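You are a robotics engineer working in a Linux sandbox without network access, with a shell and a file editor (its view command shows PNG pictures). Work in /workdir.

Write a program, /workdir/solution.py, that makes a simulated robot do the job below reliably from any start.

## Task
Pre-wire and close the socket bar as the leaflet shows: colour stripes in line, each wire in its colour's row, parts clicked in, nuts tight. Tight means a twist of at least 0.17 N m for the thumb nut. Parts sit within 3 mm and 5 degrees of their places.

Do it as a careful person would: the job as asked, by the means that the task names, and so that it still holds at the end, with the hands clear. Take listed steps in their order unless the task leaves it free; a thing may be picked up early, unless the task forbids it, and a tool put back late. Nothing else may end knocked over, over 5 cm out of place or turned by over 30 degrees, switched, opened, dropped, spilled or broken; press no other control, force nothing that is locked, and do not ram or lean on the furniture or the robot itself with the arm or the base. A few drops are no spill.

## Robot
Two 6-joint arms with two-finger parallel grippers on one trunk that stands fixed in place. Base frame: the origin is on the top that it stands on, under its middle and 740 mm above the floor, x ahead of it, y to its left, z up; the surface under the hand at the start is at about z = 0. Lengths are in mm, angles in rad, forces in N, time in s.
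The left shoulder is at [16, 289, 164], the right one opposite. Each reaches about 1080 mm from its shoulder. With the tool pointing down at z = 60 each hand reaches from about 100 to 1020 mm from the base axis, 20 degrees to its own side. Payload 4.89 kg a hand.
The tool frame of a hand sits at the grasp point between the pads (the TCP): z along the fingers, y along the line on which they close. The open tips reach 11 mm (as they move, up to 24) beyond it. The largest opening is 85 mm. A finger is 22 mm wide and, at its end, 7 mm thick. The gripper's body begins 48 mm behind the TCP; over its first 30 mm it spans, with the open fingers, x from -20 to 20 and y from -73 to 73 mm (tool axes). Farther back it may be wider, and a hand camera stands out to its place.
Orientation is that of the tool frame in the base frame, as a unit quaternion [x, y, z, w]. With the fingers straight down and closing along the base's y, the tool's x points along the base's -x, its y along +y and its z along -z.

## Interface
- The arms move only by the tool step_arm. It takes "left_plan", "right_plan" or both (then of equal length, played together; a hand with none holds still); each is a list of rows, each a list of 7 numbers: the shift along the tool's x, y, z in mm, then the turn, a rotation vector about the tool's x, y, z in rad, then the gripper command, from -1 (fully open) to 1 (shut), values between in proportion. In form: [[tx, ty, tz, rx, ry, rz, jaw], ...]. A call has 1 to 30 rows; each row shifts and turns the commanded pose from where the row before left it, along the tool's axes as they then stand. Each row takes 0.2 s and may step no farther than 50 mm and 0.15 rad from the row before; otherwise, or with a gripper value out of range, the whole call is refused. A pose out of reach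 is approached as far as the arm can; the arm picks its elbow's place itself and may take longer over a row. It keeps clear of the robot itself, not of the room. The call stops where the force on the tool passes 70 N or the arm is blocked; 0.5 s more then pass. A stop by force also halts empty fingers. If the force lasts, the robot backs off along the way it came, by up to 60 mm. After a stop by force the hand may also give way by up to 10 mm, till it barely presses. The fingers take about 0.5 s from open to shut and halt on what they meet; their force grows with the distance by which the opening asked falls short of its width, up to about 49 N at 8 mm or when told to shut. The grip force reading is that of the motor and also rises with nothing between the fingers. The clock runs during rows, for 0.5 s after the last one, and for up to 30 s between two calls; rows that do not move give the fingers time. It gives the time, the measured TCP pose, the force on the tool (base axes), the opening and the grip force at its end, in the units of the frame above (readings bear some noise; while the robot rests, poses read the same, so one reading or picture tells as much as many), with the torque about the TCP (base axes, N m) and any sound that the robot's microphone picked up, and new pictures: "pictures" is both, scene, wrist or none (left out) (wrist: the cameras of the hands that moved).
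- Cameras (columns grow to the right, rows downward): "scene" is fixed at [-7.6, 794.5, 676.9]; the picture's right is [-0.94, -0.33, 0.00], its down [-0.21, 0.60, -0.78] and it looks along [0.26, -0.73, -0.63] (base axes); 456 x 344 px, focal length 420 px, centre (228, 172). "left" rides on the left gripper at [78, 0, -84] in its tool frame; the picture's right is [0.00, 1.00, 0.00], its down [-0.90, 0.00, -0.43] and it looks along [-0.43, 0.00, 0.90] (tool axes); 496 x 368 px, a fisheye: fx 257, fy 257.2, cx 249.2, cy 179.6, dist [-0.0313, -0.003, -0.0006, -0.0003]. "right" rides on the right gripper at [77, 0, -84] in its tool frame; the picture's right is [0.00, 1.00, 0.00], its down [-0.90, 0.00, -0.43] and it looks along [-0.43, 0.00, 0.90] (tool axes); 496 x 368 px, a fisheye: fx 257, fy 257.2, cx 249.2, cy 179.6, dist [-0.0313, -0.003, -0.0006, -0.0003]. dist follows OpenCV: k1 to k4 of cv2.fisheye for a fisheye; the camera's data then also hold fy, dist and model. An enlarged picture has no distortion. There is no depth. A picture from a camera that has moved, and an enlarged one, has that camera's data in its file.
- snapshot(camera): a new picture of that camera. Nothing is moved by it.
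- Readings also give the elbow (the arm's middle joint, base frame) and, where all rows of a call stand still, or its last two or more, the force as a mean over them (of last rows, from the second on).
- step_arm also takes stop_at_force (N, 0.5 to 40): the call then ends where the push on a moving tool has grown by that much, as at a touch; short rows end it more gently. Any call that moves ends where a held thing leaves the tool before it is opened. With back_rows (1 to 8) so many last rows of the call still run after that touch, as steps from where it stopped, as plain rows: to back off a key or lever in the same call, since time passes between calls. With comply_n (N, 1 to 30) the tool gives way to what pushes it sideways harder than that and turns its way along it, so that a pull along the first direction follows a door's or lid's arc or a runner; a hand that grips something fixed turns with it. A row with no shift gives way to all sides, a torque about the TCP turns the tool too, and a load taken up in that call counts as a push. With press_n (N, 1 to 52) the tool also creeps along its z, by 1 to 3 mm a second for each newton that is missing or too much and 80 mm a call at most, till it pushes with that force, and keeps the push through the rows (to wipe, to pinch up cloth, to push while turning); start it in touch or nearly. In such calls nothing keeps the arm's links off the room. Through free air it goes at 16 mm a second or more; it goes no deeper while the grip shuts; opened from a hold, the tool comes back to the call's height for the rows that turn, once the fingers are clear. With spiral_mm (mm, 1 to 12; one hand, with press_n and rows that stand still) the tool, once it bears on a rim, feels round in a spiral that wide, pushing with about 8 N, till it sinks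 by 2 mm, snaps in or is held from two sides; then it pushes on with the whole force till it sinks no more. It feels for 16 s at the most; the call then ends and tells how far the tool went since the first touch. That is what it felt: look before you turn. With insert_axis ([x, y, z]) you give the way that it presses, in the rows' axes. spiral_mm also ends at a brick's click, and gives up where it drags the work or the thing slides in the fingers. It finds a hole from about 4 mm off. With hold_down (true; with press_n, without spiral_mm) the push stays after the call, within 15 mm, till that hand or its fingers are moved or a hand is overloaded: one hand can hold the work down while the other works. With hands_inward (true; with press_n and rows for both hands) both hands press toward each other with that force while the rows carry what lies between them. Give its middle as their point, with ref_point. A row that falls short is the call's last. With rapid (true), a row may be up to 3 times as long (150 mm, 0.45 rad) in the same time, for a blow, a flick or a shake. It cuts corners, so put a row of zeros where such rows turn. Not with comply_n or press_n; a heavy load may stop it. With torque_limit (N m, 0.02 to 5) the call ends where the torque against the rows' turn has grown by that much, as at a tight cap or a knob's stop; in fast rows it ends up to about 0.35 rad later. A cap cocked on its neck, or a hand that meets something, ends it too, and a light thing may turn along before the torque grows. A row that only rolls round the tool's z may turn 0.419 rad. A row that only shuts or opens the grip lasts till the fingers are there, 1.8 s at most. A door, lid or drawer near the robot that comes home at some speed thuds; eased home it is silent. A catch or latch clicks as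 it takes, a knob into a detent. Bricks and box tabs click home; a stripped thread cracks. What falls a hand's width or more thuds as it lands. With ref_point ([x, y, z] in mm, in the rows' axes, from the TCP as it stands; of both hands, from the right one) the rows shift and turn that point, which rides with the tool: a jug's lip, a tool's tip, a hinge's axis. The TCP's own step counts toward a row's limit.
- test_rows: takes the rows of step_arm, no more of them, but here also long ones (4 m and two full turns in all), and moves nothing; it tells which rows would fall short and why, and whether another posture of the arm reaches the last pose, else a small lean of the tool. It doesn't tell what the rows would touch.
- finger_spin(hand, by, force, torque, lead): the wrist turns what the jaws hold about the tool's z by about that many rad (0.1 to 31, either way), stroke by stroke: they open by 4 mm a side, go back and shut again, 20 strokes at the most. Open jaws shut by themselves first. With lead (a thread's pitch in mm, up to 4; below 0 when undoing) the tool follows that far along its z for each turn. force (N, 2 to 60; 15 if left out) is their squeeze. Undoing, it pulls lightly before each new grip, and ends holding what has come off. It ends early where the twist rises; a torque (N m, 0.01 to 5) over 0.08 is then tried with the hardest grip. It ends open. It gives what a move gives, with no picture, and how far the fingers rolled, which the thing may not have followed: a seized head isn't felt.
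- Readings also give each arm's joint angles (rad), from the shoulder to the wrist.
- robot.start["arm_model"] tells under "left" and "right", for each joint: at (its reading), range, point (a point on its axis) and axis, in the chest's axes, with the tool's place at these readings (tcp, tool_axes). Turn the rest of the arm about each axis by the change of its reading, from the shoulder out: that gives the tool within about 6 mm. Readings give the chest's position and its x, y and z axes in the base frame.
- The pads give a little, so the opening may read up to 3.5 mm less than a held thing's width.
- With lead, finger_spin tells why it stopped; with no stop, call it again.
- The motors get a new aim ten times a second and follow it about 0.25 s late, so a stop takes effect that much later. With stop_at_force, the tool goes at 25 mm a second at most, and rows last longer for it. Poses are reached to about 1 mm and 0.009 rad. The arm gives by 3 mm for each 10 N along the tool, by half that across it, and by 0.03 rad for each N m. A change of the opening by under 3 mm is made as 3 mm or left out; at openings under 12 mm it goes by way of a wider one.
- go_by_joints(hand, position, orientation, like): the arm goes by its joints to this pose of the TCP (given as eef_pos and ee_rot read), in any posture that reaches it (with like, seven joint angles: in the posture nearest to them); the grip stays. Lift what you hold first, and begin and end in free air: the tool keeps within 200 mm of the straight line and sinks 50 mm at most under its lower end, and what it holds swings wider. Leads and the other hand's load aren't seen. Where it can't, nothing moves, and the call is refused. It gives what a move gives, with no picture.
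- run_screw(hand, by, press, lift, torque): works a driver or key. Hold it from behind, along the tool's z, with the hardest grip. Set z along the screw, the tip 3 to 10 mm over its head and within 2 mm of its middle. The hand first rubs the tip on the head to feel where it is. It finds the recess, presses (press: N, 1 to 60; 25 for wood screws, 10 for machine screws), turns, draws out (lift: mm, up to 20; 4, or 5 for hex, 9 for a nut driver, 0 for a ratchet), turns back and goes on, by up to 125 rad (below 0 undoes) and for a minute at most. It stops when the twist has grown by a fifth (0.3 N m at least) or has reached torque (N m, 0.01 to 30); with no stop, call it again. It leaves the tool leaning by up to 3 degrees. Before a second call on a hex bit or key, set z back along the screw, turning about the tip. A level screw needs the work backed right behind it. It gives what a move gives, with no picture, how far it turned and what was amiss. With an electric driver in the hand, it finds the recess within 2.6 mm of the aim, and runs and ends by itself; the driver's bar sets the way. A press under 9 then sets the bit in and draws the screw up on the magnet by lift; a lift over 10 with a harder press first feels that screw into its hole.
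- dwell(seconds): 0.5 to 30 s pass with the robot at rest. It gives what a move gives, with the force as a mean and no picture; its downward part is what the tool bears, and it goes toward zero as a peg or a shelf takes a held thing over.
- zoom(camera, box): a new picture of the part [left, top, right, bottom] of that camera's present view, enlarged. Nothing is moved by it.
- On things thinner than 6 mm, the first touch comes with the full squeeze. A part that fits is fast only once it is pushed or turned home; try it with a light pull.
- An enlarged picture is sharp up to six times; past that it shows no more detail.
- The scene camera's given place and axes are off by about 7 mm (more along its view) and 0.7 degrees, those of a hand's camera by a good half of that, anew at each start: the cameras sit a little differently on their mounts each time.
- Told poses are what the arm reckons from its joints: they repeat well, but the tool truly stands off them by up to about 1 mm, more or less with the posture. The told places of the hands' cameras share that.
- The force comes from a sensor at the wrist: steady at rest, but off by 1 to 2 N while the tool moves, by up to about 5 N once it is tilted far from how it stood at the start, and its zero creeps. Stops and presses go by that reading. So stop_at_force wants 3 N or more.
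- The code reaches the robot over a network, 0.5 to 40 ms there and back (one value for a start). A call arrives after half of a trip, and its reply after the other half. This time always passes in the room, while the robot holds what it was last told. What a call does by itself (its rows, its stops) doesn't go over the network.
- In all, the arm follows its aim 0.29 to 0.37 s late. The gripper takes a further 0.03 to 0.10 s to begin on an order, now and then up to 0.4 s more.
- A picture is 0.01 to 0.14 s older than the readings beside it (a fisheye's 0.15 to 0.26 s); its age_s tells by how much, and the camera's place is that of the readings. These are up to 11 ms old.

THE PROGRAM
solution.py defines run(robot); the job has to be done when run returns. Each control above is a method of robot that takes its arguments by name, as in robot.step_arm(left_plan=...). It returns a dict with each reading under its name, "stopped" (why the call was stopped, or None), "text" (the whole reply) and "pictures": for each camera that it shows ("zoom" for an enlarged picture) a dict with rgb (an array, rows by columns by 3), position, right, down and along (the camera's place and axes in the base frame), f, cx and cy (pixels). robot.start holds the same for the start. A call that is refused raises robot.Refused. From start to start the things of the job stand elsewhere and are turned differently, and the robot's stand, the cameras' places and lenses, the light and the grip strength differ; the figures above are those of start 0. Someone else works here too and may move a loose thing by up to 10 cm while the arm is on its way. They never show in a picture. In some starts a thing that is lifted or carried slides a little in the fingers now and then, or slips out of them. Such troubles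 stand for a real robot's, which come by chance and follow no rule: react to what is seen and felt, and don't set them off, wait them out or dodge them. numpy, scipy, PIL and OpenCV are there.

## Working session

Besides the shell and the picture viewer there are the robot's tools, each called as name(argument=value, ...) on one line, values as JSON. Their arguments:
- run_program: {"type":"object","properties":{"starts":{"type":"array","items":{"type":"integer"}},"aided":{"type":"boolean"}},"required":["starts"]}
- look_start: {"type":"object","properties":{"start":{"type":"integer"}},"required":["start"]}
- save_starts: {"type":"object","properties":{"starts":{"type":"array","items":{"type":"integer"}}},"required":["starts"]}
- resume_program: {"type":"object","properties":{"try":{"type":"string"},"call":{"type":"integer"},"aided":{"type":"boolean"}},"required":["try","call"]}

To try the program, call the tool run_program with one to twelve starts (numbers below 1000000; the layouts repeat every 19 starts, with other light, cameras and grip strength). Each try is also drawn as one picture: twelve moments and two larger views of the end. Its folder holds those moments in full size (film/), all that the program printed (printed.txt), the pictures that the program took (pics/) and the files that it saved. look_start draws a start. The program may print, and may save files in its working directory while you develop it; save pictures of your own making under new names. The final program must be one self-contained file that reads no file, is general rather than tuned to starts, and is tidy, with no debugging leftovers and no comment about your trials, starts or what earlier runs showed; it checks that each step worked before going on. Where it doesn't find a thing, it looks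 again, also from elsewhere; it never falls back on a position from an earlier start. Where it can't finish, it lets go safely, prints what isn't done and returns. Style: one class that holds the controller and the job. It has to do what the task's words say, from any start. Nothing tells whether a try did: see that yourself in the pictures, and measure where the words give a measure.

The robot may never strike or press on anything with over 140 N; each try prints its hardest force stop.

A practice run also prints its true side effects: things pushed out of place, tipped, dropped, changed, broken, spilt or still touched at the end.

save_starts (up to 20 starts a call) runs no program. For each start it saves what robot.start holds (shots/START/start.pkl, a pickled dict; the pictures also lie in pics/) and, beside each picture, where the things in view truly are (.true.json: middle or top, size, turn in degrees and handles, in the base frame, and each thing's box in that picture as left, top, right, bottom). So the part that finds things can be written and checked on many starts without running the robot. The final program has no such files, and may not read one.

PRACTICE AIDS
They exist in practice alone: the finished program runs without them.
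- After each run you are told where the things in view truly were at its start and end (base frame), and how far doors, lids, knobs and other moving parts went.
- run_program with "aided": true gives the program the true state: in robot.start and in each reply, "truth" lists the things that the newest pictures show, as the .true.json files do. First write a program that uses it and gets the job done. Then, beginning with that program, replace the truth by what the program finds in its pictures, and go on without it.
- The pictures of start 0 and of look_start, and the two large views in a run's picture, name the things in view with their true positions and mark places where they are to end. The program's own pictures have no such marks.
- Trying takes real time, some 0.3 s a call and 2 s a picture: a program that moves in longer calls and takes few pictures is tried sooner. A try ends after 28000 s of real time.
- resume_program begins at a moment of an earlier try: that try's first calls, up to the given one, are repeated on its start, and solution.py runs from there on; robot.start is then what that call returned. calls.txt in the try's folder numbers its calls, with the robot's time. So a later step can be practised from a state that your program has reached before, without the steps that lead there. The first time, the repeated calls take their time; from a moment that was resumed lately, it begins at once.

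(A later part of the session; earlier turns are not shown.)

```bash
cd /workdir && sed -n 383,401p src/a_geom.py; sed -n 1,300p src/b_parts.py
```

```text
    for reach in reaches:
        seen = [(view, shape.visible(view, placed(change))) for view in views]
        seen = [(view, part) for view, part in seen if len(part) > 10]
        if not seen:
            return guess, 0.0
        edges = [find_edges(view, part, placed(change), reach, shape.colour) for view, part in seen]
        worth = np.concatenate([e[2] for e in edges])
        for widths in reach * np.geomspace(0.8, 0.25, 8).reshape(2, 4):
            errors, step = misses(change), np.zeros(6)
            slopes = np.column_stack([misses(change + nudge) - errors for nudge in 1e-3 * np.eye(6)]) * 1e3
            for width in widths:
                weights = EVIDENCE / len(worth) * worth / (1 + ((errors + slopes @ step) / width) ** 2) ** 2
                weighted = slopes.T * weights
                step = -np.linalg.solve(weighted @ slopes + np.eye(6), weighted @ errors + change)
            change = change + step
    close = max(0.42, pixel_size(views[0], before[:3, 3]))
    matched = (np.abs(misses(change)) < close) & (worth > 0)
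    return placed(change), matched.sum() / max(len(matched), 0.2 * len(shape.outline))


# ---------------------------------------------------------------- the parts

@dataclass(eq=False)
class Grip:
    """A tool pose in a part's frame, and the part's width between the pads.

    A grip that isn't firm won't do for the seat; a shallow one wants the tips right on the floor.
    """
    tool: np.ndarray
    width: float
    cost: float
    firm: bool = True
    shallow: bool = False

    def rolled(self, roll):
        """The tool pose with the closing line tipped by roll; the squeeze sets a block square again."""
        pads = shift(z=tip_reach(self.width) - 6)
        return self.tool @ pads @ pose(rotvec=(roll, 0, 0)) @ inv(pads)


@dataclass(eq=False)
class Kind:
    """A sort of part.

    It has so many equal turns about z and may be laid on the faces that rests turn down. The points
    of hull span what has its shade. Its pose is uncertain by slack and is told by the ball focus. On
    the way to its seat it is sighted at the height hover, may touch from entry on, and has to go
    without force as far as home; then it is pushed with the forces of pushes till it clicks.
    """
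    name: str
    shade: str
    extent: np.ndarray
    hull: np.ndarray
    shape: Shape
    grips: list
    focus: tuple
    surround: float
    hover: float
    entry: float
    home: float
    pushes: tuple = (20, 30, 42)
    turns: int = 1
    slack: tuple = FREE
    rests: tuple = ((0, 0, 0),)

    @property
    def is_wire(self):
        return self.shade in ROWS

    def equal_poses(self, place):
        return [place @ upright((0, 0, 0), 2 * np.pi * i / self.turns) for i in range(self.turns)]

    def resting(self, place, yaw, rest):
        """Pose of the part as it lies with its middle over a point of the floor."""
        turned = pose(rotvec=rest)
        points = transform(turned, corners([self.extent]))
        return upright(place, yaw) @ shift(*-points.mean(0)[:2], -points[:, 2].min()) @ turned


@dataclass(eq=False)
class Part:
    """A part, with the close views that have measured it where it lies and the grips tried on it."""
    kind: Kind
    pose: np.ndarray
    views: tuple = ()
    tried: tuple = ()

    @property
    def racked(self):
        return self.kind.is_wire and tilt_of(self.pose) < 0.2 and self.pose[2, 3] < PLATE_TOP - 5

    @property
    def middle(self):
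        return transform(self.pose, self.kind.extent.mean(0))


def grips(centre, width, yaws, depths, offsets=(0,), cost=0.0, firm=True):
    """Grips from all sides round a closing line through centre; the tips pass it by a depth."""
    leans = np.r_[-0.13, 0.13, np.radians(np.arange(-180, 180, 15))]
    return [Grip(pointing_down(centre, yaw, lean) @ shift(offset, 0, depth - tip_reach(width)), width,
                 cost + depths.index(depth) + 0.1 * abs(offset), firm)
            for yaw, lean, depth, offset in product(yaws, leans, depths, offsets)]


def shallow_grips(height, width, yaws, leans):
    """Grips on a lying wire: only the pads' end or, with the fingers leaning, a corner passes its axis."""
    options = []
    for yaw, side, lean in product(yaws, (1, -1), np.radians(leans)):
        tool = pointing_down((0, 0, 0), yaw, side * (np.pi / 2 - lean))
        corner = transform(tool, (11 * side * np.sign(lean), 0, tip_reach(width)))
        place = transform(upright((0, 0, height), yaw), (-0.4 * side, 0, 0))
        options.append(Grip(shift(*(place - corner)) @ tool, width, 4 + 2 * (lean != 0), shallow=True))
    return options


def ring(radius, heights, count=12):
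    return np.vstack([circle(0, 0, z, radius, count)[:, :3] for z in heights])


def link_outline():
    straight, bend = HOLE_X - BEND_RADIUS, LINK_HEIGHT - BEND_RADIUS
    parts = [line((-straight, 0, LINK_HEIGHT), (straight, 0, LINK_HEIGHT), WIRE_RADIUS, 0.7)]
    angle = np.linspace(0.1, np.pi / 2 - 0.1, 8)
    sin, cos, zero = np.sin(angle), np.cos(angle), np.zeros(8)
    for s in (1, -1):
        parts += [line((s * HOLE_X, 0, CORE_LENGTH + 1.5), (s * HOLE_X, 0, bend), WIRE_RADIUS),
                  circle(s * HOLE_X, 0, CORE_LENGTH, WIRE_RADIUS, 20)]
        parts += [np.c_[s * (straight + BEND_RADIUS * sin), zero, bend + BEND_RADIUS * cos,
                        s * cos, zero, -sin, zero + r] for r in (WIRE_RADIUS, -WIRE_RADIUS)]
    return np.vstack(parts)


def link_kind(colour):
    outline = link_outline()
    legs = np.array([box((x - 1.1, x + 1.1), 1.1, (CORE_LENGTH, 16)) for x in (HOLE_X, -HOLE_X)])
    options = (grips((0, 0, 20), 27.3, ACROSS, (7, 3.7), (0, 4, -4)) +
               grips((0, 0, 24), 3.3, ALONG, (7.7,), (3.5, -3.5), cost=3) +
               shallow_grips(22.5, 27.3, ACROSS, (38, 45, 52)) + shallow_grips(18, 27.3, ACROSS, (0,)))
    return Kind(f"{colour} link", colour, box(13.65, WIRE_RADIUS, (0, 30.35)), outline[outline[:, 6] > 0][::2, :3],
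                Shape(outline, legs, colour), options, ((0, 0, 18), 24), surround=32, hover=35, entry=14, home=4,
                pushes=(20, 27), turns=2, slack=(3, 3, 0.5, 0.1, 0.005, 0.03), rests=((np.pi / 2, 0, 0),))


def tail_kind(colour):
    outline = np.vstack([line((0, 0, CORE_LENGTH + 1.5), (0, 0, 64), WIRE_RADIUS),
                         circle(0, 0, CORE_LENGTH, WIRE_RADIUS, 30)])
    shape = Shape(outline, np.array([box(1.1, 1.1, (CORE_LENGTH, 16))]), colour)
    options = (grips((0, 0, 60), 3.3, np.arange(8) * np.pi / 4, (15,), (0, 5, -5)) +
               grips((0, 0, 60), 3.3, ACROSS, (6,), (0, 7.5, -7.5), cost=8) +
               shallow_grips(58, 3.3, ALONG, (38, 45, 52)) + shallow_grips(40, 3.3, ALONG, (0,)))
    hull = np.outer(np.r_[10, 10, 10:66:4, 66, 66], (0, 0, 1))
    return Kind(f"{colour} tail", colour, box(WIRE_RADIUS, WIRE_RADIUS, (0, 75)), hull, shape, options,
                ((0, 0, 35), 32), surround=32, hover=35, entry=14, home=4, pushes=(20, 27), turns=8,
                slack=(3, 3, 0.5, 0.1, 0.1, 0), rests=((0, np.pi / 2, 0),))


def module_kind(name, shade):
    outline = np.vstack([rectangle(0, y, 0, 15, 7) for y in ROWS.values()] +
                        [circle(x, y, 0, 3.05) for y in ROWS.values() for x in (HOLE_X, -HOLE_X)])
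    options = grips((0, 0, -9), 45, ALONG + ACROSS, (2.5, 0))
    for yaw in ALONG + ACROSS:
        options += grips((16 * np.cos(yaw), 16 * np.sin(yaw), -9), 45, (yaw, yaw + np.pi), (2.5,), cost=4, firm=False)
    sides = tuple(np.pi / 2 * np.array([(0, 0, 0), (1, 0, 0), (-1, 0, 0), (0, 1, 0), (0, -1, 0)]))
    shape = Shape(outline, np.array([box(22, 22, (-26, -0.5))]))
    return Kind(name, shade, box(22.5, 22.5, (-26, 0)), corners([box(22, 22, (-25.5, -0.5))]), shape,
                options, ((0, 0, 0), 34), surround=65, hover=45, entry=14, home=10.7, rests=sides)


def cover_kind():
    outline = np.vstack([rectangle(TAILS_X, 0, -0.7, 13.6, 43.5), rectangle(LABEL_X, 0, 0, 70, 30, gap=2),
                         rectangle(0, 0, -1, 272, 58, corner=6, gap=2.5)] +
                        [circle(x, 0, 0, 4.3, 24) for x in STUDS_X])
    options = (grips((22, 0, -15), 58, (np.pi,), (9,)) + grips((22, 0, -15), 58, (0,), (9,), cost=6) +
               grips((0, 0, -15), 58, ALONG, (9,), (60, -60), firm=False))
    return Kind("back cover", "white", box(136, 29, (-41, 0)), corners([box(134, 27, (-40, -1))]), Shape(outline),
                options, ((70, 0, 0), 80), surround=130, hover=95, entry=90, home=2.5, pushes=())


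def bush_kind():
    outline = np.vstack([rounded(-1.3, 19, 49.6, 4.4), rounded(-9, 19, 49.6, 4.4), rounded(-1.3, 5.9, 35.5, 2.95)])
    shape = Shape(outline, np.array([box(9.4, 22.5, (-8.8, -1.5)), box(7.3, 24.7, (-8.8, -1.5))]))
    options = grips((0, 0, -5), 19, ACROSS, (3.5, 0)) + grips((0, 0, -5), 50, ALONG, (3.5, 0), cost=2)
    hull = corners([box(9.3, 21, (-9, -1.3)), box(5.5, 24.6, (-9, -1.3)), box(6, 20, (-12.7, -0.3))])
    return Kind("cable bush", "black", box(9.5, 25.1, (-13, 0)), hull, shape, options, ((0, 0, -4), 36),
                surround=34, hover=52, entry=45, home=4, pushes=(), turns=2, slack=(20, 20, 2, 0.1, 0.1, 0.5),
                rests=((0, 0, 0), (0, np.pi / 2, 0), (0, -np.pi / 2, 0)))


def nut_kind():
    outline = np.vstack([circle(0, 0, -0.5, 12.2, 60), circle(0, 0, -11, 12.2, 60), circle(0, 0, -0.3, 3.25, 30),
                         line((0, 0, -10), (0, 0, -1), 12.2), line((0, 0, -14.5), (0, 0, -11.5), 4.8, 0.5),
                         circle(0, 0, -15, 4.8, 24)])
    body = np.array([box(11.8 * np.cos(a), 11.8 * np.sin(a), (-10.8, -0.7)) for a in np.linspace(0.2, 1.37, 5)] +
                    [box(3.2, 3.2, (-14.8, -11))])
    options = grips((0, 0, -5.5), 24.8, np.arange(8) * np.pi / 4, (6, 2))
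    return Kind("thumb nut", "black", box(12.4, 12.4, (-15, 0)), ring(12, (-10.8, -0.3)), Shape(outline, body),
                options, ((0, 0, -6), 24), surround=22, hover=42, entry=16, home=8, pushes=(), turns=8,
                slack=(5, 5, 2, 0.1, 0.1, 0), rests=((0, 0, 0), (0, np.pi / 2, 0)))


ALONG, ACROSS = (0.0, np.pi), (np.pi / 2, -np.pi / 2)
ROLLS = (0, 0.12, -0.12, 0.24, -0.24)
MODULES = SWITCH, SOCKET = module_kind("switch module", "black"), module_kind("socket module", "white")
LINKS = {colour: link_kind(colour) for colour in ROWS}
TAILS = {colour: tail_kind(colour) for colour in ROWS}
COVER, BUSH, NUT = cover_kind(), bush_kind(), nut_kind()

PATCHES = Shape(np.vstack([rectangle(PATCH_X, y, 0, 14, 9) for y in ROWS.values()]))
PLATE = Shape(np.vstack([PATCHES.outline, rectangle(0, 0, 0, 271.4, 57.2, 4, 3),
                         rectangle(0, 0, 0, 191.2, 46.2, 3, 3)]))
TAIL_ENDS = Shape(np.vstack([part for y in ROWS.values() for part in (
    line((TAILS_X, y, 47), (TAILS_X, y, 69), WIRE_RADIUS), line((TAILS_X, y, 73), (TAILS_X, y, 79), CORE_RADIUS))]))
STUDS = Shape(np.vstack([part for x in STUDS_X for part in (
    line((x, 0, 43), (x, 0, STUD_HEIGHT - 2), 3.0, 0.5), circle(x, 0, STUD_HEIGHT, 2.0, 24))]))

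# The work board and what stands behind it, in the bar's frame.
TABLE = box(900, 900, (-100, -PLATE_TOP))
MAT = box(380, (-195, 105), (-PLATE_TOP, MAT_TOP))
JIG = box(150, 41.5, (MAT_TOP, -3))
RACK = box((-365, -176), (-42, 83), (MAT_TOP, RACK_TOP))
FRAME = box(136, 29, (MAT_TOP, 0))
LEAFLET = (pose((20, LEAFLET_Y, -PLATE_TOP), (0.464, 0, 0)), box(240, (-80, 0), (0, 296)))
FIXTURES = [(np.eye(4), each) for each in (TABLE, MAT, JIG, RACK, FRAME)] + [LEAFLET]
FIXTURES += [(shift(x), box(3, 3, (0, STUD_HEIGHT))) for x in STUDS_X]

# The leaflet's steps. The first link of each colour stands next to a tail in the rack and can only
# be gripped flat, which takes free rows beside its seat. No other link has more than one neighbour.
LINK_ORDER = (("green", 48), ("red", 0), ("blue", -48), ("green", 0), ("green", -48),
              ("red", 48), ("red", -48), ("blue", 48), ("blue", 0))
STEPS = [(SWITCH if x == WINDOWS_X[0] else SOCKET, shift(x, 0, MODULE_TOP)) for x in WINDOWS_X]
STEPS += [(LINKS[colour], shift(x, ROWS[colour], MODULE_TOP - HOLE_DEPTH)) for colour, x in LINK_ORDER]
STEPS += [(TAILS[colour], shift(TAILS_X, y, MODULE_TOP - HOLE_DEPTH)) for colour, y in ROWS.items()]
STEPS += [(COVER, shift(z=COVER_TOP)), (BUSH, shift(TAILS_X, 0, BUSH_TOP))]
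STEPS += [(NUT, shift(x, 0, NUT_TOP)) for x in STUDS_X]


class Obstacles:
    """Boxes, each with its pose, that the gripper has to keep clear of."""

    def __init__(self, solids):
        self.inverses = np.array([inv(frame) for frame, _ in solids])
        self.boxes = np.array([each for _, each in solids])
        self.points = np.vstack([transform(frame, edge_points(each)) for frame, each in solids])

    def gap(self, tool, boxes):
        points = transform(tool, corners(boxes))
        points = points @ self.inverses[:, :3, :3].transpose(0, 2, 1) + self.inverses[:, None, :3, 3]
        near = self.points[norm(self.points - tool[:3, 3], axis=1) < 170]
        return min(least_gap(self.boxes, points), least_gap(boxes, transform(inv(tool), near)))


# ---------------------------------------------------------------- telling parts in a picture

def floor_at(bar, point):
    """The point of the table, mat, jig or rack that lies under a point."""
    x, y, _ = transform(inv(bar), point)
    tops = [each[1, 2] for each in (MAT, JIG, RACK) if np.all((each[0, :2] < (x, y)) & ((x, y) < each[1, :2]))]
    return transform(bar, (x, y, max(tops, default=-PLATE_TOP)))


def tones(image):
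    """Brightness, greenness and warmth, each against that of the mat."""
    values = np.log(cv2.blur(image, (3, 3)) + 8) @ np.array([[1, 1, 1], [-1.5, 3, -1.5], [3, 0, -3]]).T / 3
    mat = values[(values[..., 1] > 0.1) & (values[..., 2] < -0.1)]
    return np.moveaxis(values - (np.median(mat, 0) if len(mat) > 200 else (4.6, 0.17, -0.33)), -1, 0)


def spots(view, plane, radius, masks, smallest, largest):
    """Middle, direction and area of the whole patches on a plane that masks picks by their tones."""
    cell = max(0.4, pixel_size(view, plane[:3, 3]))
    image, grid = rectify(view, plane, (radius, radius), cell)
    disc = cv2.getStructuringElement(cv2.MORPH_ELLIPSE, (int(7 / cell) | 1,) * 2)
    unseen = np.pad(image[1:-1, 1:-1, 0] == 0, 1, constant_values=True).astype(np.uint8)
    for mask in masks(*tones(image)):
        mask = cv2.morphologyEx(binary_fill_holes(mask & ~unseen).astype(np.uint8), cv2.MORPH_OPEN, disc)
        for cells in blobs(mask | cv2.dilate(unseen, disc), grid, smallest, largest):
            points = transform(plane, cells)
            x, y = np.linalg.eigh(np.cov(points[:, :2].T))[1][:, 1]
            yield points.mean(0), np.arctan2(y, x), len(cells) * cell ** 2


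def find_stripes(view, plane, radius, cell):
    """Poses on a plane of every red, green and blue triple of stripes or patches."""
    image, grid = rectify(view, plane, (radius, radius), cell)
    reds, blues = ([cells.mean(0) for cells in blobs(colour_strength(image, c) > 0.9, grid, 30, 260)]
                   for c in ("red", "blue"))
    found = []
    for red, blue in product(reds, blues):
        middle, across = (red + blue) / 2, red - blue
        between = sample(view["rgb"], project(view, transform(plane, [[middle]])))
        if 22 < norm(across) < 38 and colour_strength(between, "green").item() > 0.5:
            found.append(plane @ upright(middle, np.arctan2(-across[0], across[1])))
    return found


def find_plate(view, point, radius):
    """Pose of the frame's plate, whose patches are sought around a point, or None."""
    fits = [fit([view], PLATE, patches @ shift(-PATCH_X), LEVEL, (4.0, 2.0, 1.0))
            for patches in find_stripes(view, shift(*point), radius, 0.8)]
    return max([(None, 0.55), *fits], key=lambda result: result[1])[0]


def refine(views, kind, guess, reach=3.0, level=False):
    """Pose and share of a part that lies near guess; it is set level if it is nearly so."""
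    finest = max(0.6, pixel_size(views[0], guess[:3, 3]))
    reaches, focus = np.geomspace(reach, finest, 4), shift(*kind.focus[0])
    if tilt_of(guess) > 0.2:
        return fit(views, kind.shape, guess, (2, 2, 2, 0.1, 0.1, 0.1 * (kind.turns < 8)), reaches, focus)
    if kind.is_wire:
        return fit(views, kind.shape, guess, kind.slack, reaches)
    if not level:
        guess, share = fit(views, kind.shape, guess, kind.slack, reaches, focus)
        if tilt_of(guess) > 0.08:
            return guess, share
    guess = upright((guess @ focus)[:3, 3], yaw_of(guess)) @ inv(focus)
    return fit(views, kind.shape, guess, (*kind.slack[:3], 0, 0, kind.slack[5]), reaches[0 if level else 2:], focus)
```

```bash
cd /workdir && sed -n 300,470p src/b_parts.py; cat src/e_plan.py
```

```text
def beside(guess, radius):
    """A pose, and six more in a ring around it."""
    return [guess] + [shift(radius * np.cos(a), radius * np.sin(a)) @ guess for a in np.arange(6) * np.pi / 3]


def leaning(guess, angle):
    """A pose, and six more that lean away from it."""
    return [guess] + [guess @ pose(rotvec=angle * each) for each in circle(0, 0, 0, 1, 6)[:, 3:6]]


def best_fit(attempt, guesses, enough=0.82):
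    """The best pose and share that attempt gives for the guesses, of which the first is the likeliest."""
    best = attempt(guesses[0])
    bound = best[1] + 0.08
    for guess in guesses[1:]:
        if best[1] < enough:
            result = attempt(guess)
            if result[1] > max(bound, best[1]):
                best = result
    return best


def find_modules(view, ground, radius):
    for guess in find_stripes(view, ground @ shift(z=24), radius, 0.7):
        body = transform(guess, [[(x, y, 0) for x in (-19, 0, 19) for y in (-7.5, 7.5)]])
        bright = tones(view["rgb"].astype(np.float32))[0].astype(np.float32)
        yield Part(SWITCH if np.median(sample(bright, project(view, body))) < 0.2 else SOCKET, guess)


def find_cover(view, ground, radius):
    """The cover is told by its white label on a grey body, and its direction by the dark slot."""
    def white(bright, _, warm):
        return [(bright > level) & (warm < 0.45) for level in (0.5, 0.6, 0.7)]

    def tone(guess, xs):
        points = transform(guess, [[(x, y, 0) for x in xs for y in (-13, -8, 8, 13)]])
        return np.median(sample(toned, project(view, points)), 1)[0]

    toned = np.dstack(tones(view["rgb"].astype(np.float32))).astype(np.float32)
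    for middle, yaw, _ in spots(view, ground @ shift(z=COVER_TOP), radius, white, 1500, 2700):
        for guess in (upright(middle, yaw + turn) @ shift(-LABEL_X) for turn in ALONG):
            near, far, slot = tone(guess, (35, 60, 105)), tone(guess, (-70, -90)), tone(guess, (TAILS_X,))
            grey = min(near[0], far[0]) > 0.2 and max(near[1], far[1]) < -0.06 and np.abs(near - far).max() < 0.3
            if grey and slot[0] < near[0] - 0.4 and in_sight(view, transform(guess, [(TAILS_X + 10, 0, 0)])).all():
                found, share = fit([view], COVER.shape, guess, LEVEL, (4.0, 2.0, 1.0), shift(LABEL_X))
                if share > 0.5:
                    yield Part(COVER, found)


def find_black_parts(view, ground, radius):
    def black(bright, green, warm):
        return [(bright < -0.1) & (green < -0.075) & (warm < 0.55)]

    for middle, yaw, area in spots(view, ground @ shift(z=9), radius, black, 180, 1700):
        kind = NUT if area < 800 else BUSH
        yield Part(kind, kind.resting(middle - (0, 0, 9), yaw + np.pi / 2, kind.rests[0]))


def wire_tint(view, colour):
    """How much each pixel stands out from its surroundings in a wire's colour."""
    cell = pixel_size(view, view["point"])
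    tint = np.clip(colour_strength(cv2.GaussianBlur(view["rgb"], (0, 0), max(0.8, 0.45 / cell)), colour), 0, 2)
    return np.minimum(cv2.morphologyEx(tint, cv2.MORPH_TOPHAT, np.ones((int(9 / cell) | 1,) * 2, np.uint8)), 1.2)


def find_standing_wires(views, bar):
    """The wires that stand in the rack."""
    xs, ys = (np.arange(*span) for span in RACK.T[:2])
    feet = np.stack(np.meshgrid(xs, ys, [RACK_TOP - CORE_LENGTH]), -1)[:, :, 0]
    link = [(x, 0, LINK_HEIGHT) for x in (-7, -2, 2, 7)] + [(x, 0, z) for x in (-HOLE_X, HOLE_X) for z in (14, 21)]
    tail = [(0, 0, z) for z in range(13, 65, 7)]
    leans = list(product(np.linspace(-0.07, 0.07, 5), np.linspace(-0.07, 0.07, 5), [0]))
    found = []
    for colour in ROWS:
        tints = [wire_tint(view, colour) for view in views]
        for kind, spine, turns, count in ((LINKS[colour], link, leans[2::5], 3), (TAILS[colour], tail, leans, 1)):
            scores = np.array([np.min([
                np.mean([sample(tint, project(view, transform(bar, feet + point)))
                         for point in transform(pose(rotvec=lean), spine)], 0)
                for view, tint in zip(views, tints)], 0) for lean in turns])
            for _ in range(count):
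                for part in found:
                    scores[:, norm(transform(bar, feet) - part.pose[:3, 3], axis=2) < 28] = 0
                lean, row, column = np.unravel_index(scores.argmax(), scores.shape)
                if scores.max() > 0.42:
                    guess = bar @ pose(feet[row, column], turns[lean])
                    found.append(Part(kind, refine(views, kind, guess, 2.0)[0]))
    return found


# ---------------------------------------------------------------- parts that may lie in any way

def shade_masks(view, shade):
    """The pixels that surely have a part's shade, and those that may have it in poor light."""
    if shade in ROWS:
        return [wire_tint(view, shade) > level for level in (0.7, 0.5)]
    bright, green, warm = tones(view["rgb"].astype(np.float32))
    grey = (green < -0.075) & (warm < 0.55)
    if shade == "black":
        masks = grey & (bright < -0.05), grey & (bright < 0.2) | (bright < -0.7)
    else:
        masks = grey & (bright > 0.55) & (warm < 0.41), grey & (bright > -0.4)
    return [binary_fill_holes(mask) for mask in masks]


def find_strays(view, kind, alike, others):
    """The pixels of each patch that may be a part, the nearest to the view's aim first.

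    What the solids alike cover is left out. A patch is given with and without what the others cover.
    """
    fingers = [(tool, each) for tool, boxes in view["solids"] for each in boxes]
    free = shade_masks(view, kind.shade)[0] & ~covered_by(view, alike + fingers)
    cell, pixels = pixel_size(view, view["point"]), np.dstack(np.indices(free.shape)[::-1])
    disc = cv2.getStructuringElement(cv2.MORPH_ELLIPSE, (int(7 / cell) | 1,) * 2)
    face, found = np.prod(np.sort(np.ptp(kind.extent, axis=0))[1:]) / cell ** 2, []
    for handicap, mask in ((0, free & ~covered_by(view, others)), (10, free)):
        mask = cv2.morphologyEx(mask.astype(np.uint8), cv2.MORPH_CLOSE if kind.is_wire else cv2.MORPH_OPEN, disc)
        found += [(cell * norm(patch.mean(0) - project(view, view["point"])) + handicap, patch)
                  for patch in blobs(mask, pixels, (0.06 if kind.is_wire else 0.2) * face, 2.5 * face)]
    return [patch for _, patch in sorted(found, key=lambda each: each[0])]


def misfit_of(views, kind, alike=(), others=()):
    """A function that tells for stacks of hull points how far they lie off a part's shade in the
    views, and how far the nearest stray patch juts out beyond them. The shade counts for less where
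    a solid alike accounts for it, and its lack where another one may hide the part."""
    def away(mask):
        return cv2.distanceTransform((~mask).astype(np.uint8), cv2.DIST_L2, 5)

    directions, fields = circle(0, 0, 0, 1)[:, :2].T, []
    for view in views:
        mask, cell = shade_masks(view, kind.shade)[1], pixel_size(view, view["point"])
        field = np.minimum(cell * away(mask & ~covered_by(view, alike)), cell * away(mask) + 0.8)
        field = np.minimum(field, np.where(covered_by(view, others), 2.5, 99)).astype(np.float32)
        spans = [(patch @ directions).max(0) for patch in find_strays(view, kind, list(alike), others)]
        fields.append((view, cell, np.log1p(field) - np.float32(np.log(100)), spans[0] if spans else -np.inf))

    def misfit(points):
        off = jutting = 0
        for view, cell, field, span in fields:
            pixels = project(view, points)
            off += sample(field, pixels).mean(-1) + np.log(100)
            beyond = cell * (span - (pixels @ directions).max(-2)) - (2 if kind.is_wire else 0.7)
            jutting += np.log1p(np.maximum(beyond, 0)).mean(-1)
        return np.array([off, jutting]) / len(views)

    return misfit


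def find_module_tops(views, kind, point):
    """Rough poses of the modules near a point whose stripes two views show at the same place."""
    pairs = []
    for ground in (shift(*point) @ shift(z=z) for z in range(-30, 12, 4)):
        seen = [[part.pose for part in find_modules(view, ground, 45) if part.kind is kind] for view in views]
        pairs += [(distance(a, b), a) for first, second in combinations(seen, 2) for a, b in product(first, second)]
    return [top for apart, top in sorted(pairs, key=lambda pair: pair[0]) if apart < 5]


def search_pose(misfit, kind, centre):
    """The pose of a part near centre with the least misfit, climbed to from many turns."""
    random, middle = np.random.default_rng(0), kind.hull.mean(0)
    turns = Rotation.random(400, random_state=0).as_matrix()
    places, costs = np.tile(centre, (400, 1)), np.full(400, np.inf)
    for count, spread in enumerate(np.geomspace(10, 0.15, 240)):
        scale = spread * random.random((400, 1))
        spin = scale * random.normal(size=(400, 3)) / norm(kind.hull - middle, axis=1).max()
        new_turns = Rotation.from_rotvec(spin).as_matrix() @ turns
        new_places = places + scale * random.normal(size=(400, 3))
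        new_costs = misfit((kind.hull - middle) @ new_turns.transpose(0, 2, 1) + new_places[:, None]).sum(0)
        better = new_costs < costs

    # ------------------------------------------------------------ planning

    def free_spot(self, but=None):
        """The point of the mat, in the bar's frame, that has the most room around it."""
        solids = [(inv(frame) @ self.bar, each[None]) for frame, each in self.solids(but)[2:]]

        def merit(point):
            room = min(least_gap(each, transform(frame, [point])) for frame, each in solids)
            return room - 0.05 * abs(transform(self.bar, point)[1])

        return max(product(range(-320, 340, 20), range(-140, 40, 20), [MAT_TOP]), key=merit)

    def grip_costs(self, kind, place, obstacles, seated=False, roll=0.0):
        """How awkward each pair of hand and grip is that can hold a part at a pose."""
        costs = {}
        for grip in kind.grips:
            tool = place @ grip.rolled(roll)
            lean = np.pi - tilt_of(tool)
            if lean > 1.1 or (seated and not grip.firm):
                continue
            room = gripper_boxes(grip.width + FINGER_ROOM, grip.width)
            gap = obstacles.gap(shift(z=1.5 * grip.shallow) @ tool, room)
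            for hand in HANDS if gap > 0.3 else ():
                spare = min(self.spare_reach(hand, shift(z=z) @ tool) for z in (0, PICK_HOVER))
                if spare > -15:
                    costs[hand, grip] = (grip.cost / 2 + (20 if seated else 4) * lean + 0.5 * max(0, 4 - gap) +
                                         0.1 * max(0, 8 - gap) + 0.1 * max(0, 15 - spare) + 3 * (spare < 0) +
                                         0.1 * self.twist(hand, tool) + 0.7 * (hand != self.hand))
        return costs

    def moves(self, part, seat):
        """The ways to move a part on, cheapest first: cost, hand, grip, its roll, goal in the bar's frame,
        and whether that is the seat. Where no grip suits both ends well, the part goes by way of the mat
        or the rack."""
        kind, obstacles = part.kind, Obstacles(self.solids(part))
        here = [(key, roll, cost + 10 * abs(roll) + 3 * part.tried.count(key[1]))
                for roll in (ROLLS if kind in MODULES else (0,))
                for key, cost in self.grip_costs(kind, part.pose, obstacles, roll=roll).items()]

        def ranked(goals):
            options = []
            for key, roll, cost in here:
                ends = [(cost + costs[key], *key, roll, goal, last) for goal, last, costs in goals
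                        if key in costs and not (roll and last)]
                options += sorted(ends, key=lambda option: option[0])[:2]
            return sorted(options, key=lambda option: option[0])

        goals = seats = [(goal, True, self.grip_costs(kind, self.bar @ goal, obstacles, True))
                         for goal in kind.equal_poses(seat)]
        yield from (option for option in ranked(seats)[:12] if option[0] < 10)
        spot = self.free_spot(part)
        places = [kind.resting(spot, yaw, rest) for rest in kind.rests for yaw in ALONG + ACROSS]
        for slot in [slot for slot in self.slots if slot.kind.turns == kind.turns and kind.is_wire][-3:]:
            places += kind.equal_poses(slot.pose)
        stages = [(place, self.grip_costs(kind, self.bar @ place, obstacles)) for place in places]
        for _ in range(2):
            onward = [min((costs[key] + cost for _, _, after in goals for key, cost in after.items() if key in costs),
                          default=np.inf) for _, costs in stages]
            goals = seats + [(place, False, {key: cost + rest + 3 for key, cost in costs.items()})
                             for (place, costs), rest in zip(stages, onward) if rest < np.inf]
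        yield from sorted(ranked(goals)[:200], key=lambda option: option[0] + 3 * (option[1] != self.hand))

    def plan(self, part, seat):
        """Grip, roll, goal and finality of the best move that an arm can make, with that arm brought out."""
        reached = {}
        for cost, hand, grip, roll, goal, last in self.moves(part, seat):
            tool = part.pose @ grip.rolled(roll)
            if (hand, grip, roll) not in reached:
                self.take_over(hand)
                self.opening[hand] = grip.width + FINGER_ROOM
                reached[hand, grip, roll] = self.within_reach(tool, hover=PICK_HOVER)
            if reached[hand, grip, roll]:
                self.take_over(hand)
                if self.within_reach(tool, self.bar @ goal @ grip.tool, hover=PICK_HOVER):
                    self.say('plan', part.kind.name, hand, 'last', last, 'cost', cost, 'w', grip.width, 'lean', np.pi - tilt_of(tool), np.pi - tilt_of(goal @ grip.tool), 'roll', roll, grip.tool[:3, 3], goal)
                    return grip, roll, goal, last
        return None
```

```bash
cd /workdir && cat src/d_look.py
```

```text
    # ------------------------------------------------------------ finding things

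    def find_bar(self):
        for y in (100, -100, 300, -300):
            point = np.array([300, y, PLATE_TOP])
            self.face(point, 400)
            self.bar = find_plate(self.zoom(point, 220), point, 280)
            if self.bar is not None:
                return
        raise Failed("the frame was not found")

    def calibrate(self):
        """Finds the camera's true place on the hand, and the bar's, from views of the patches."""
        hand, sightings = self.hand, []
        middle = self.bar @ shift(PATCH_X)
        point, yaw = middle[:3, 3], yaw_of(middle)
        twist = self.bearing(hand, point) - yaw
        for turn, pitch, span, aside in sorted(CALIBRATION_VIEWS, key=lambda v: wrap(v[0] - twist)):
            target = transform(middle @ upright((0, 0, 0), turn), (0, aside, 0))
            self.face(target, span, yaw + turn, pitch, above=0)
            view = self.zoom(point, 45)
            for guess in find_stripes(view, middle, 45, 0.5):
                plate, share = fit([view], PATCHES, guess @ shift(-PATCH_X), LEVEL)
                if share > 0.8:
                    sightings.append((view, find_edges(view, PATCHES.outline, plate, 0.5)))
        if len(sightings) < 5:
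            raise Failed(f"the {hand} camera could not be calibrated")

        def unpack(values):
            return (self.told_mount[hand] @ pose(values[:3], values[3:6]),
                    middle @ upright(values[6:9], values[9]) @ shift(-PATCH_X))

        def misses(values):
            mount, bar = unpack(values)
            return np.concatenate([150 * values[3:6]] + [
                edges[2] * edge_errors({**view, "pose": view["tool"] @ mount}, PATCHES.outline, bar, edges)
                for view, edges in sightings])

        values = least_squares(misses, np.zeros(10), x_scale="jac").x
        result = least_squares(misses, values, loss="soft_l1", f_scale=0.5, x_scale="jac")
        self.mount[hand], self.bar = unpack(result.x)
        self.say('cal', hand, len(sightings), result.x[:6] * [1,1,1,57,57,57], np.std(result.fun), self.bar)

    def on_bench(self, point):
        """Whether a point lies on the work board or near it, and not on the robot."""
        apart = min(norm(point[:2] - base) for base in (*self.base.values(), (0, 0)))
        return apart > 100 and least_gap(MAT[None], transform(inv(self.bar), [point])) < 210

    def note(self, sightings):
        """Adds what wide views, each with its aim and radius, show to the known loose parts."""
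        for finder, (view, point, radius) in product((find_cover, find_modules, find_black_parts), sightings):
            for part in finder(view, shift(*point[:2], self.bar[2, 3] + MAT_TOP), 1.25 * radius):
                ray = part.pose[:3, 3] - view["pose"][:3, 3]
                drop = min(0, floor_at(self.bar, part.middle)[2] - self.bar[2, 3] - MAT_TOP)
                part.pose = shift(*(ray * drop / ray[2])) @ part.pose
                known = [(frame, each[None]) for frame, each in self.solids()[4:]]
                room = min(least_gap(each, transform(inv(frame), [part.middle])) for frame, each in known)
                if room > 8 and self.on_bench(part.middle) and in_sight(view, part.middle[None], known).all():
                    self.loose.append(part)
                    self.say('noted', part.kind.name, part.pose)

    def survey_rack(self):
        """Finds the wires in the rack anew."""
        point, views = transform(self.bar, (*RACK.mean(0)[:2], 15)), []
        for turn in (-2.4, 2.4):
            self.face(point, 300, yaw_of(self.bar) + turn, pitch=-0.35, above=0.1)
            views.append(self.zoom(point, 115))
        wires = sorted(find_standing_wires(views, self.bar), key=lambda part: distance(part.pose, self.bar))
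        self.loose = wires + [part for part in self.loose if not part.racked]
        for part in wires: self.say('wire', part.kind.name, inv(self.bar) @ part.pose)

    def survey(self):
        """Finds all loose parts anew that stand upright."""
        sightings, self.loose = [], []
        self.take_over("right")
        for x in SURVEY_X:
            point = transform(self.bar, (x, -45, 0))
            self.face(point, 410, pitch=0.2)
            sightings.append((self.zoom(point, 200), point, 200))
        if not any(part.kind is TAILS["blue"] for part in self.fitted):
            self.survey_rack()
        self.note(sightings)
        self.loose.sort(key=lambda part: distance(part.pose, self.bar))

    def striped(self):
        """The poses of the known faces that bear stripes or patches."""
        return ([self.bar @ shift(PATCH_X)] + [part.pose for part in self.loose if part.kind in MODULES] +
                [self.bar @ part.pose for part in self.fitted if part.kind in MODULES])

    def is_new(self, top):
        return all(distance(top, known) > 22 for known in self.striped())

    def known_solids(self, kind):
        """The known solids, a little enlarged, that have a kind's shade on them, and the others."""
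        parts = self.loose + [Part(part.kind, self.bar @ part.pose) for part in self.fitted]
        alike = [(self.bar @ LEAFLET[0], LEAFLET[1])]
        alike += [(part.pose, part.kind.extent) for part in parts if part.kind.shade == kind.shade]
        if kind.is_wire:
            alike += [(frame @ shift(y=ROWS[kind.shade]), box(7, 3.5, 0)) for frame in self.striped()]
        elif kind.shade == "black" and not any(part.kind is COVER for part in self.fitted):
            alike.append((self.bar, FRAME))
        others = [] if kind.is_wire else self.solids()[2:]
        return [[(frame, each + box(2.5, 2.5, 2.5)) for frame, each in solids] for solids in (alike, others)]

    def views_around(self, point, radius):
        for turn in (-2.1, 0, 2.1):
            self.face(point, 175 + radius, self.bearing(self.hand, point) + turn, pitch=-0.25, above=0.1)
            yield self.zoom(point, radius)

    def examine(self, kind, point):
        """Measures a part that may lie in any way near a point, from three sides; None if there is none."""
        views = list(self.views_around(point, norm(np.ptp(kind.extent, axis=0)) / 2 + 25))
        tops = list(filter(self.is_new, find_module_tops(views, kind, point))) if kind in MODULES else []
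        for top in tops[:3]:
            found, share = refine(views, kind, top, 5.0)
            if share > 0.8:
                self.say('examine', kind.name, found, 'misfit', -1, 'share', share, 'from', point)
                return Part(kind, found, views)
        rough, misfit = search_pose(misfit_of(views, kind, *self.known_solids(kind)), kind, point)
        found, share = settle_pose(views, kind, rough)
        self.say('examine', kind.name, found, 'misfit', misfit, 'share', share, 'from', point)
        return Part(kind, found, views) if misfit < 0.55 and (share > 0.5 or kind in MODULES) else None

    def look_around(self, kind, point, turn):
        """Adds a part of a kind to the loose ones if a wide view around a point leads to one."""
        self.take_over(self.hand_for(point))
        self.face(point, 340, self.bearing(self.hand, point) + turn, pitch=0.3, above=0.15)
        view, height = self.zoom(point, 150), point[2] + np.ptp(kind.extent, axis=0).min() / 2
        places = [part.middle for part in find_modules(view, shift(*point), 180)
                  if part.kind is kind and self.is_new(part.pose)]
        places += [point_at(view, patch.mean(0), height) for patch in find_strays(view, kind, *self.known_solids(kind))]
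        places = [place for i, place in enumerate(places)
                  if self.on_bench(place) and all(norm(place - other) > 25 for other in places[:i])]
        self.say('strays', *places)
        for place in places[:3]:
            part = self.examine(kind, place)
            if part:
                self.loose.append(part)
                return True
        return False

    def choose(self, kind):
        """The loose part of a kind that was met last. Looks for one that is lost, and all over the
        board if none is known."""
        def known():
            return [part for part in self.loose if part.kind is kind]

        lost, self.lost = self.lost, None
        if lost is not None:
            any(self.look_around(kind, floor_at(self.bar, lost), turn) for turn in (0, 2, -2))
        if not known():
            self.survey()
        for turn, y, x in product((0, 2), (-45, 120), SURVEY_X):
            if known():
                return known()[-1]
            self.look_around(kind, transform(self.bar, (x, y, MAT_TOP)), turn)
        raise Failed(f"no {kind.name} is in sight")

    def close_up(self, kind, frame, spare=0.0):
        centre, radius = kind.focus
        return self.zoom(transform(frame, centre), radius + spare)

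    def miss(self, part):
        """Gives up a part's place, so that it is looked for afresh."""
        self.loose.remove(part)
        if part.racked:
            self.survey_rack()
        else:
            self.lost = part.middle
        raise Retry(f"the {part.kind.name} is not where it was")

    def inspect(self, part, heading):
        """Measures a loose part: if it stands upright, from beside the heading of its grip."""
        kind, point = part.kind, transform(part.pose, part.kind.focus[0])
        if heading is None:
            self.take_over(self.hand_for(point))
        if tilt_of(part.pose) < 0.2:
            yaw = self.bearing(self.hand, point)
            if heading is not None:
                yaw = heading - 1.3 * np.sign(wrap(heading - yaw))
            self.face(point, 215, yaw, pitch=0.0, above=0.1)
            views = [self.close_up(kind, part.pose, 5)]
            found, share = best_fit(lambda guess: refine(views, kind, guess, level=True), beside(part.pose, 4))
            self.say('inspect', kind.name, found, share, 'd', distance(found, part.pose))
            if share > (0.55 if part.racked else 0.8):
                part.pose, part.views = found, views
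                return
        self.loose.remove(part)
        examined = None if part.racked else self.examine(kind, part.middle)
        self.loose.append(part)
        if examined is None:
            self.miss(part)
        part.pose, part.views = examined.pose, examined.views

    def locate(self, part):
        """Makes sure from close above that a part is still there, and refines its pose."""
        kind = part.kind
        view = self.close_up(kind, part.pose, 3)
        guesses = leaning(part.pose, 0.04) if part.racked else [part.pose]
        found = best_fit(lambda guess: refine([view, *part.views], kind, guess, 2.0), guesses)[0]
        share = fit([view], kind.shape, found, (0.3, 0.3, 0.3, 0, 0, 0), (0.6,))[1]
        hull = transform(part.pose, kind.hull)
        misfit = misfit_of([view], kind)(hull[None, in_sight(view, hull)])[0, 0] if in_sight(view, hull).any() else 0
        self.say('locate', kind.name, found, share, 'd', distance(found, part.pose), 'misfit', misfit)
        if share > 0.5:
            part.pose = found
        elif misfit > 0.5:
            self.miss(part)

    def seat_view(self, kind, seat):
        """A view of what lies around a part's seat, past the held part."""
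        view = self.zoom(transform(self.bar, (*seat[:2, 3], 45 if kind in (BUSH, NUT) else 10)), kind.surround)
        view["solids"].append((view["tool"] @ self.held.pose, self.held.kind.extent[None] + box(1, 1, 1)))
        return view

    def sight_bar(self, kind, seat, views):
        """Measures the bar anew around a part's seat. A nut has to meet its stud, the bush the tails."""
        shown = [part for part in self.fitted if part.kind is COVER]
        outlines = [] if shown else [STUDS.outline, PATCHES.outline]
        shown = shown or [part for part in self.fitted if part.kind in MODULES]
        outline = np.vstack(outlines + [moved(part.kind.shape.outline, part.pose) for part in shown])
        spot = shift(*seat[:2, 3], shown[0].pose[2, 3] if shown else 0)
        body = np.array([part.kind.extent + part.pose[:3, 3] - (0, 0, 1.5 * (part in shown))
                         for part in self.fitted] + [FRAME - (0, 0, 1)])
        shape = Shape(outline[norm(outline[:, :2] - spot[:2, 3], axis=1) < kind.surround], body)
        slack = (3, 3, 0.1 + 0.7 * (len(views) > 1), 0, 0, 0.003)
        bar, share = best_fit(lambda guess: fit(views, shape, guess, slack, (2.5, 1.2, 0.6), spot),
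                              beside(self.bar, 3.5))
        self.say('bar', inv(self.bar @ spot) @ bar @ spot, share)
        if share > 0.5:
            self.bar = bar
        if kind in (NUT, BUSH):
            guide = STUDS if kind is NUT else TAIL_ENDS
            bar, share = fit(views, guide, self.bar, (1, 1, 0, 0, 0, 0), (1.5, 1.0, 0.5))
            self.say('guide', inv(self.bar @ spot) @ bar @ spot, share)
            self.bar = bar

    def sight_held(self):
        """Measures how the held part sits between the fingers. It may have slid, and a link that is held
        by its two legs may have twisted."""
        kind, guess = self.held.kind, self.tool() @ self.held.pose
        view = self.close_up(kind, guess, 4)
        pads = pointing_down(transform(view["tool"], (0, 0, 18)), heading_of(view["tool"]))
        twists = (0.15, -0.15, 0.3, -0.3, 0.45, -0.45) if kind.is_wire and self.width() > 2 * HOLE_X else ()
        guesses = [shift(z=-slide) @ guess for slide in (0, 3, 6, 9, 12, -3, -6)]
        guesses[1:1] = [guess @ upright((0, 0, 0), twist) for twist in twists]
        slack = (0.4 if kind.is_wire else 1.0, 0.5, 2.5, 0.005, 0.15 if self.grip.shallow else 0.01,
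                 0.03 if twists else 0.01)
        found, share = best_fit(lambda each: fit([view], kind.shape, each, slack, (1.8, 1.0, 0.6), inv(each) @ pads),
                                guesses, 0.9 if twists else 0.82)
        self.say('held', inv(pads) @ found @ inv(guess) @ pads, share)
        if share > 0.55:
            self.held.pose = inv(view["tool"]) @ found

    def check_wires(self, seat):
        """Looks at the fitted wires around a seat after a pop; one that leans has come loose."""
        lids = [(self.bar @ part.pose, part.kind.extent[None]) for part in self.fitted if part.kind in (COVER, BUSH)]
        wires = [part for part in self.fitted if part.kind.is_wire and
                 (part.kind in TAILS.values() if lids else distance(part.pose, seat) < 60)]
        views = wires and list(self.views_around(transform(self.bar, np.mean([part.middle for part in wires], 0)), 75))
        views, self.popped = [{**view, "solids": view["solids"] + lids} for view in views], False
        for part in wires:
            found, share = best_fit(lambda guess: refine(views, part.kind, guess, 2.0),
                                    leaning(self.bar @ part.pose, 0.09))
            self.say('wirecheck', part.kind.name, inv(self.bar @ part.pose) @ found, share)
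            if share > 0.55 and tilt_of(found) > 0.045:
                self.fitted.remove(part)
                self.loose.append(Part(part.kind, found, views))
```

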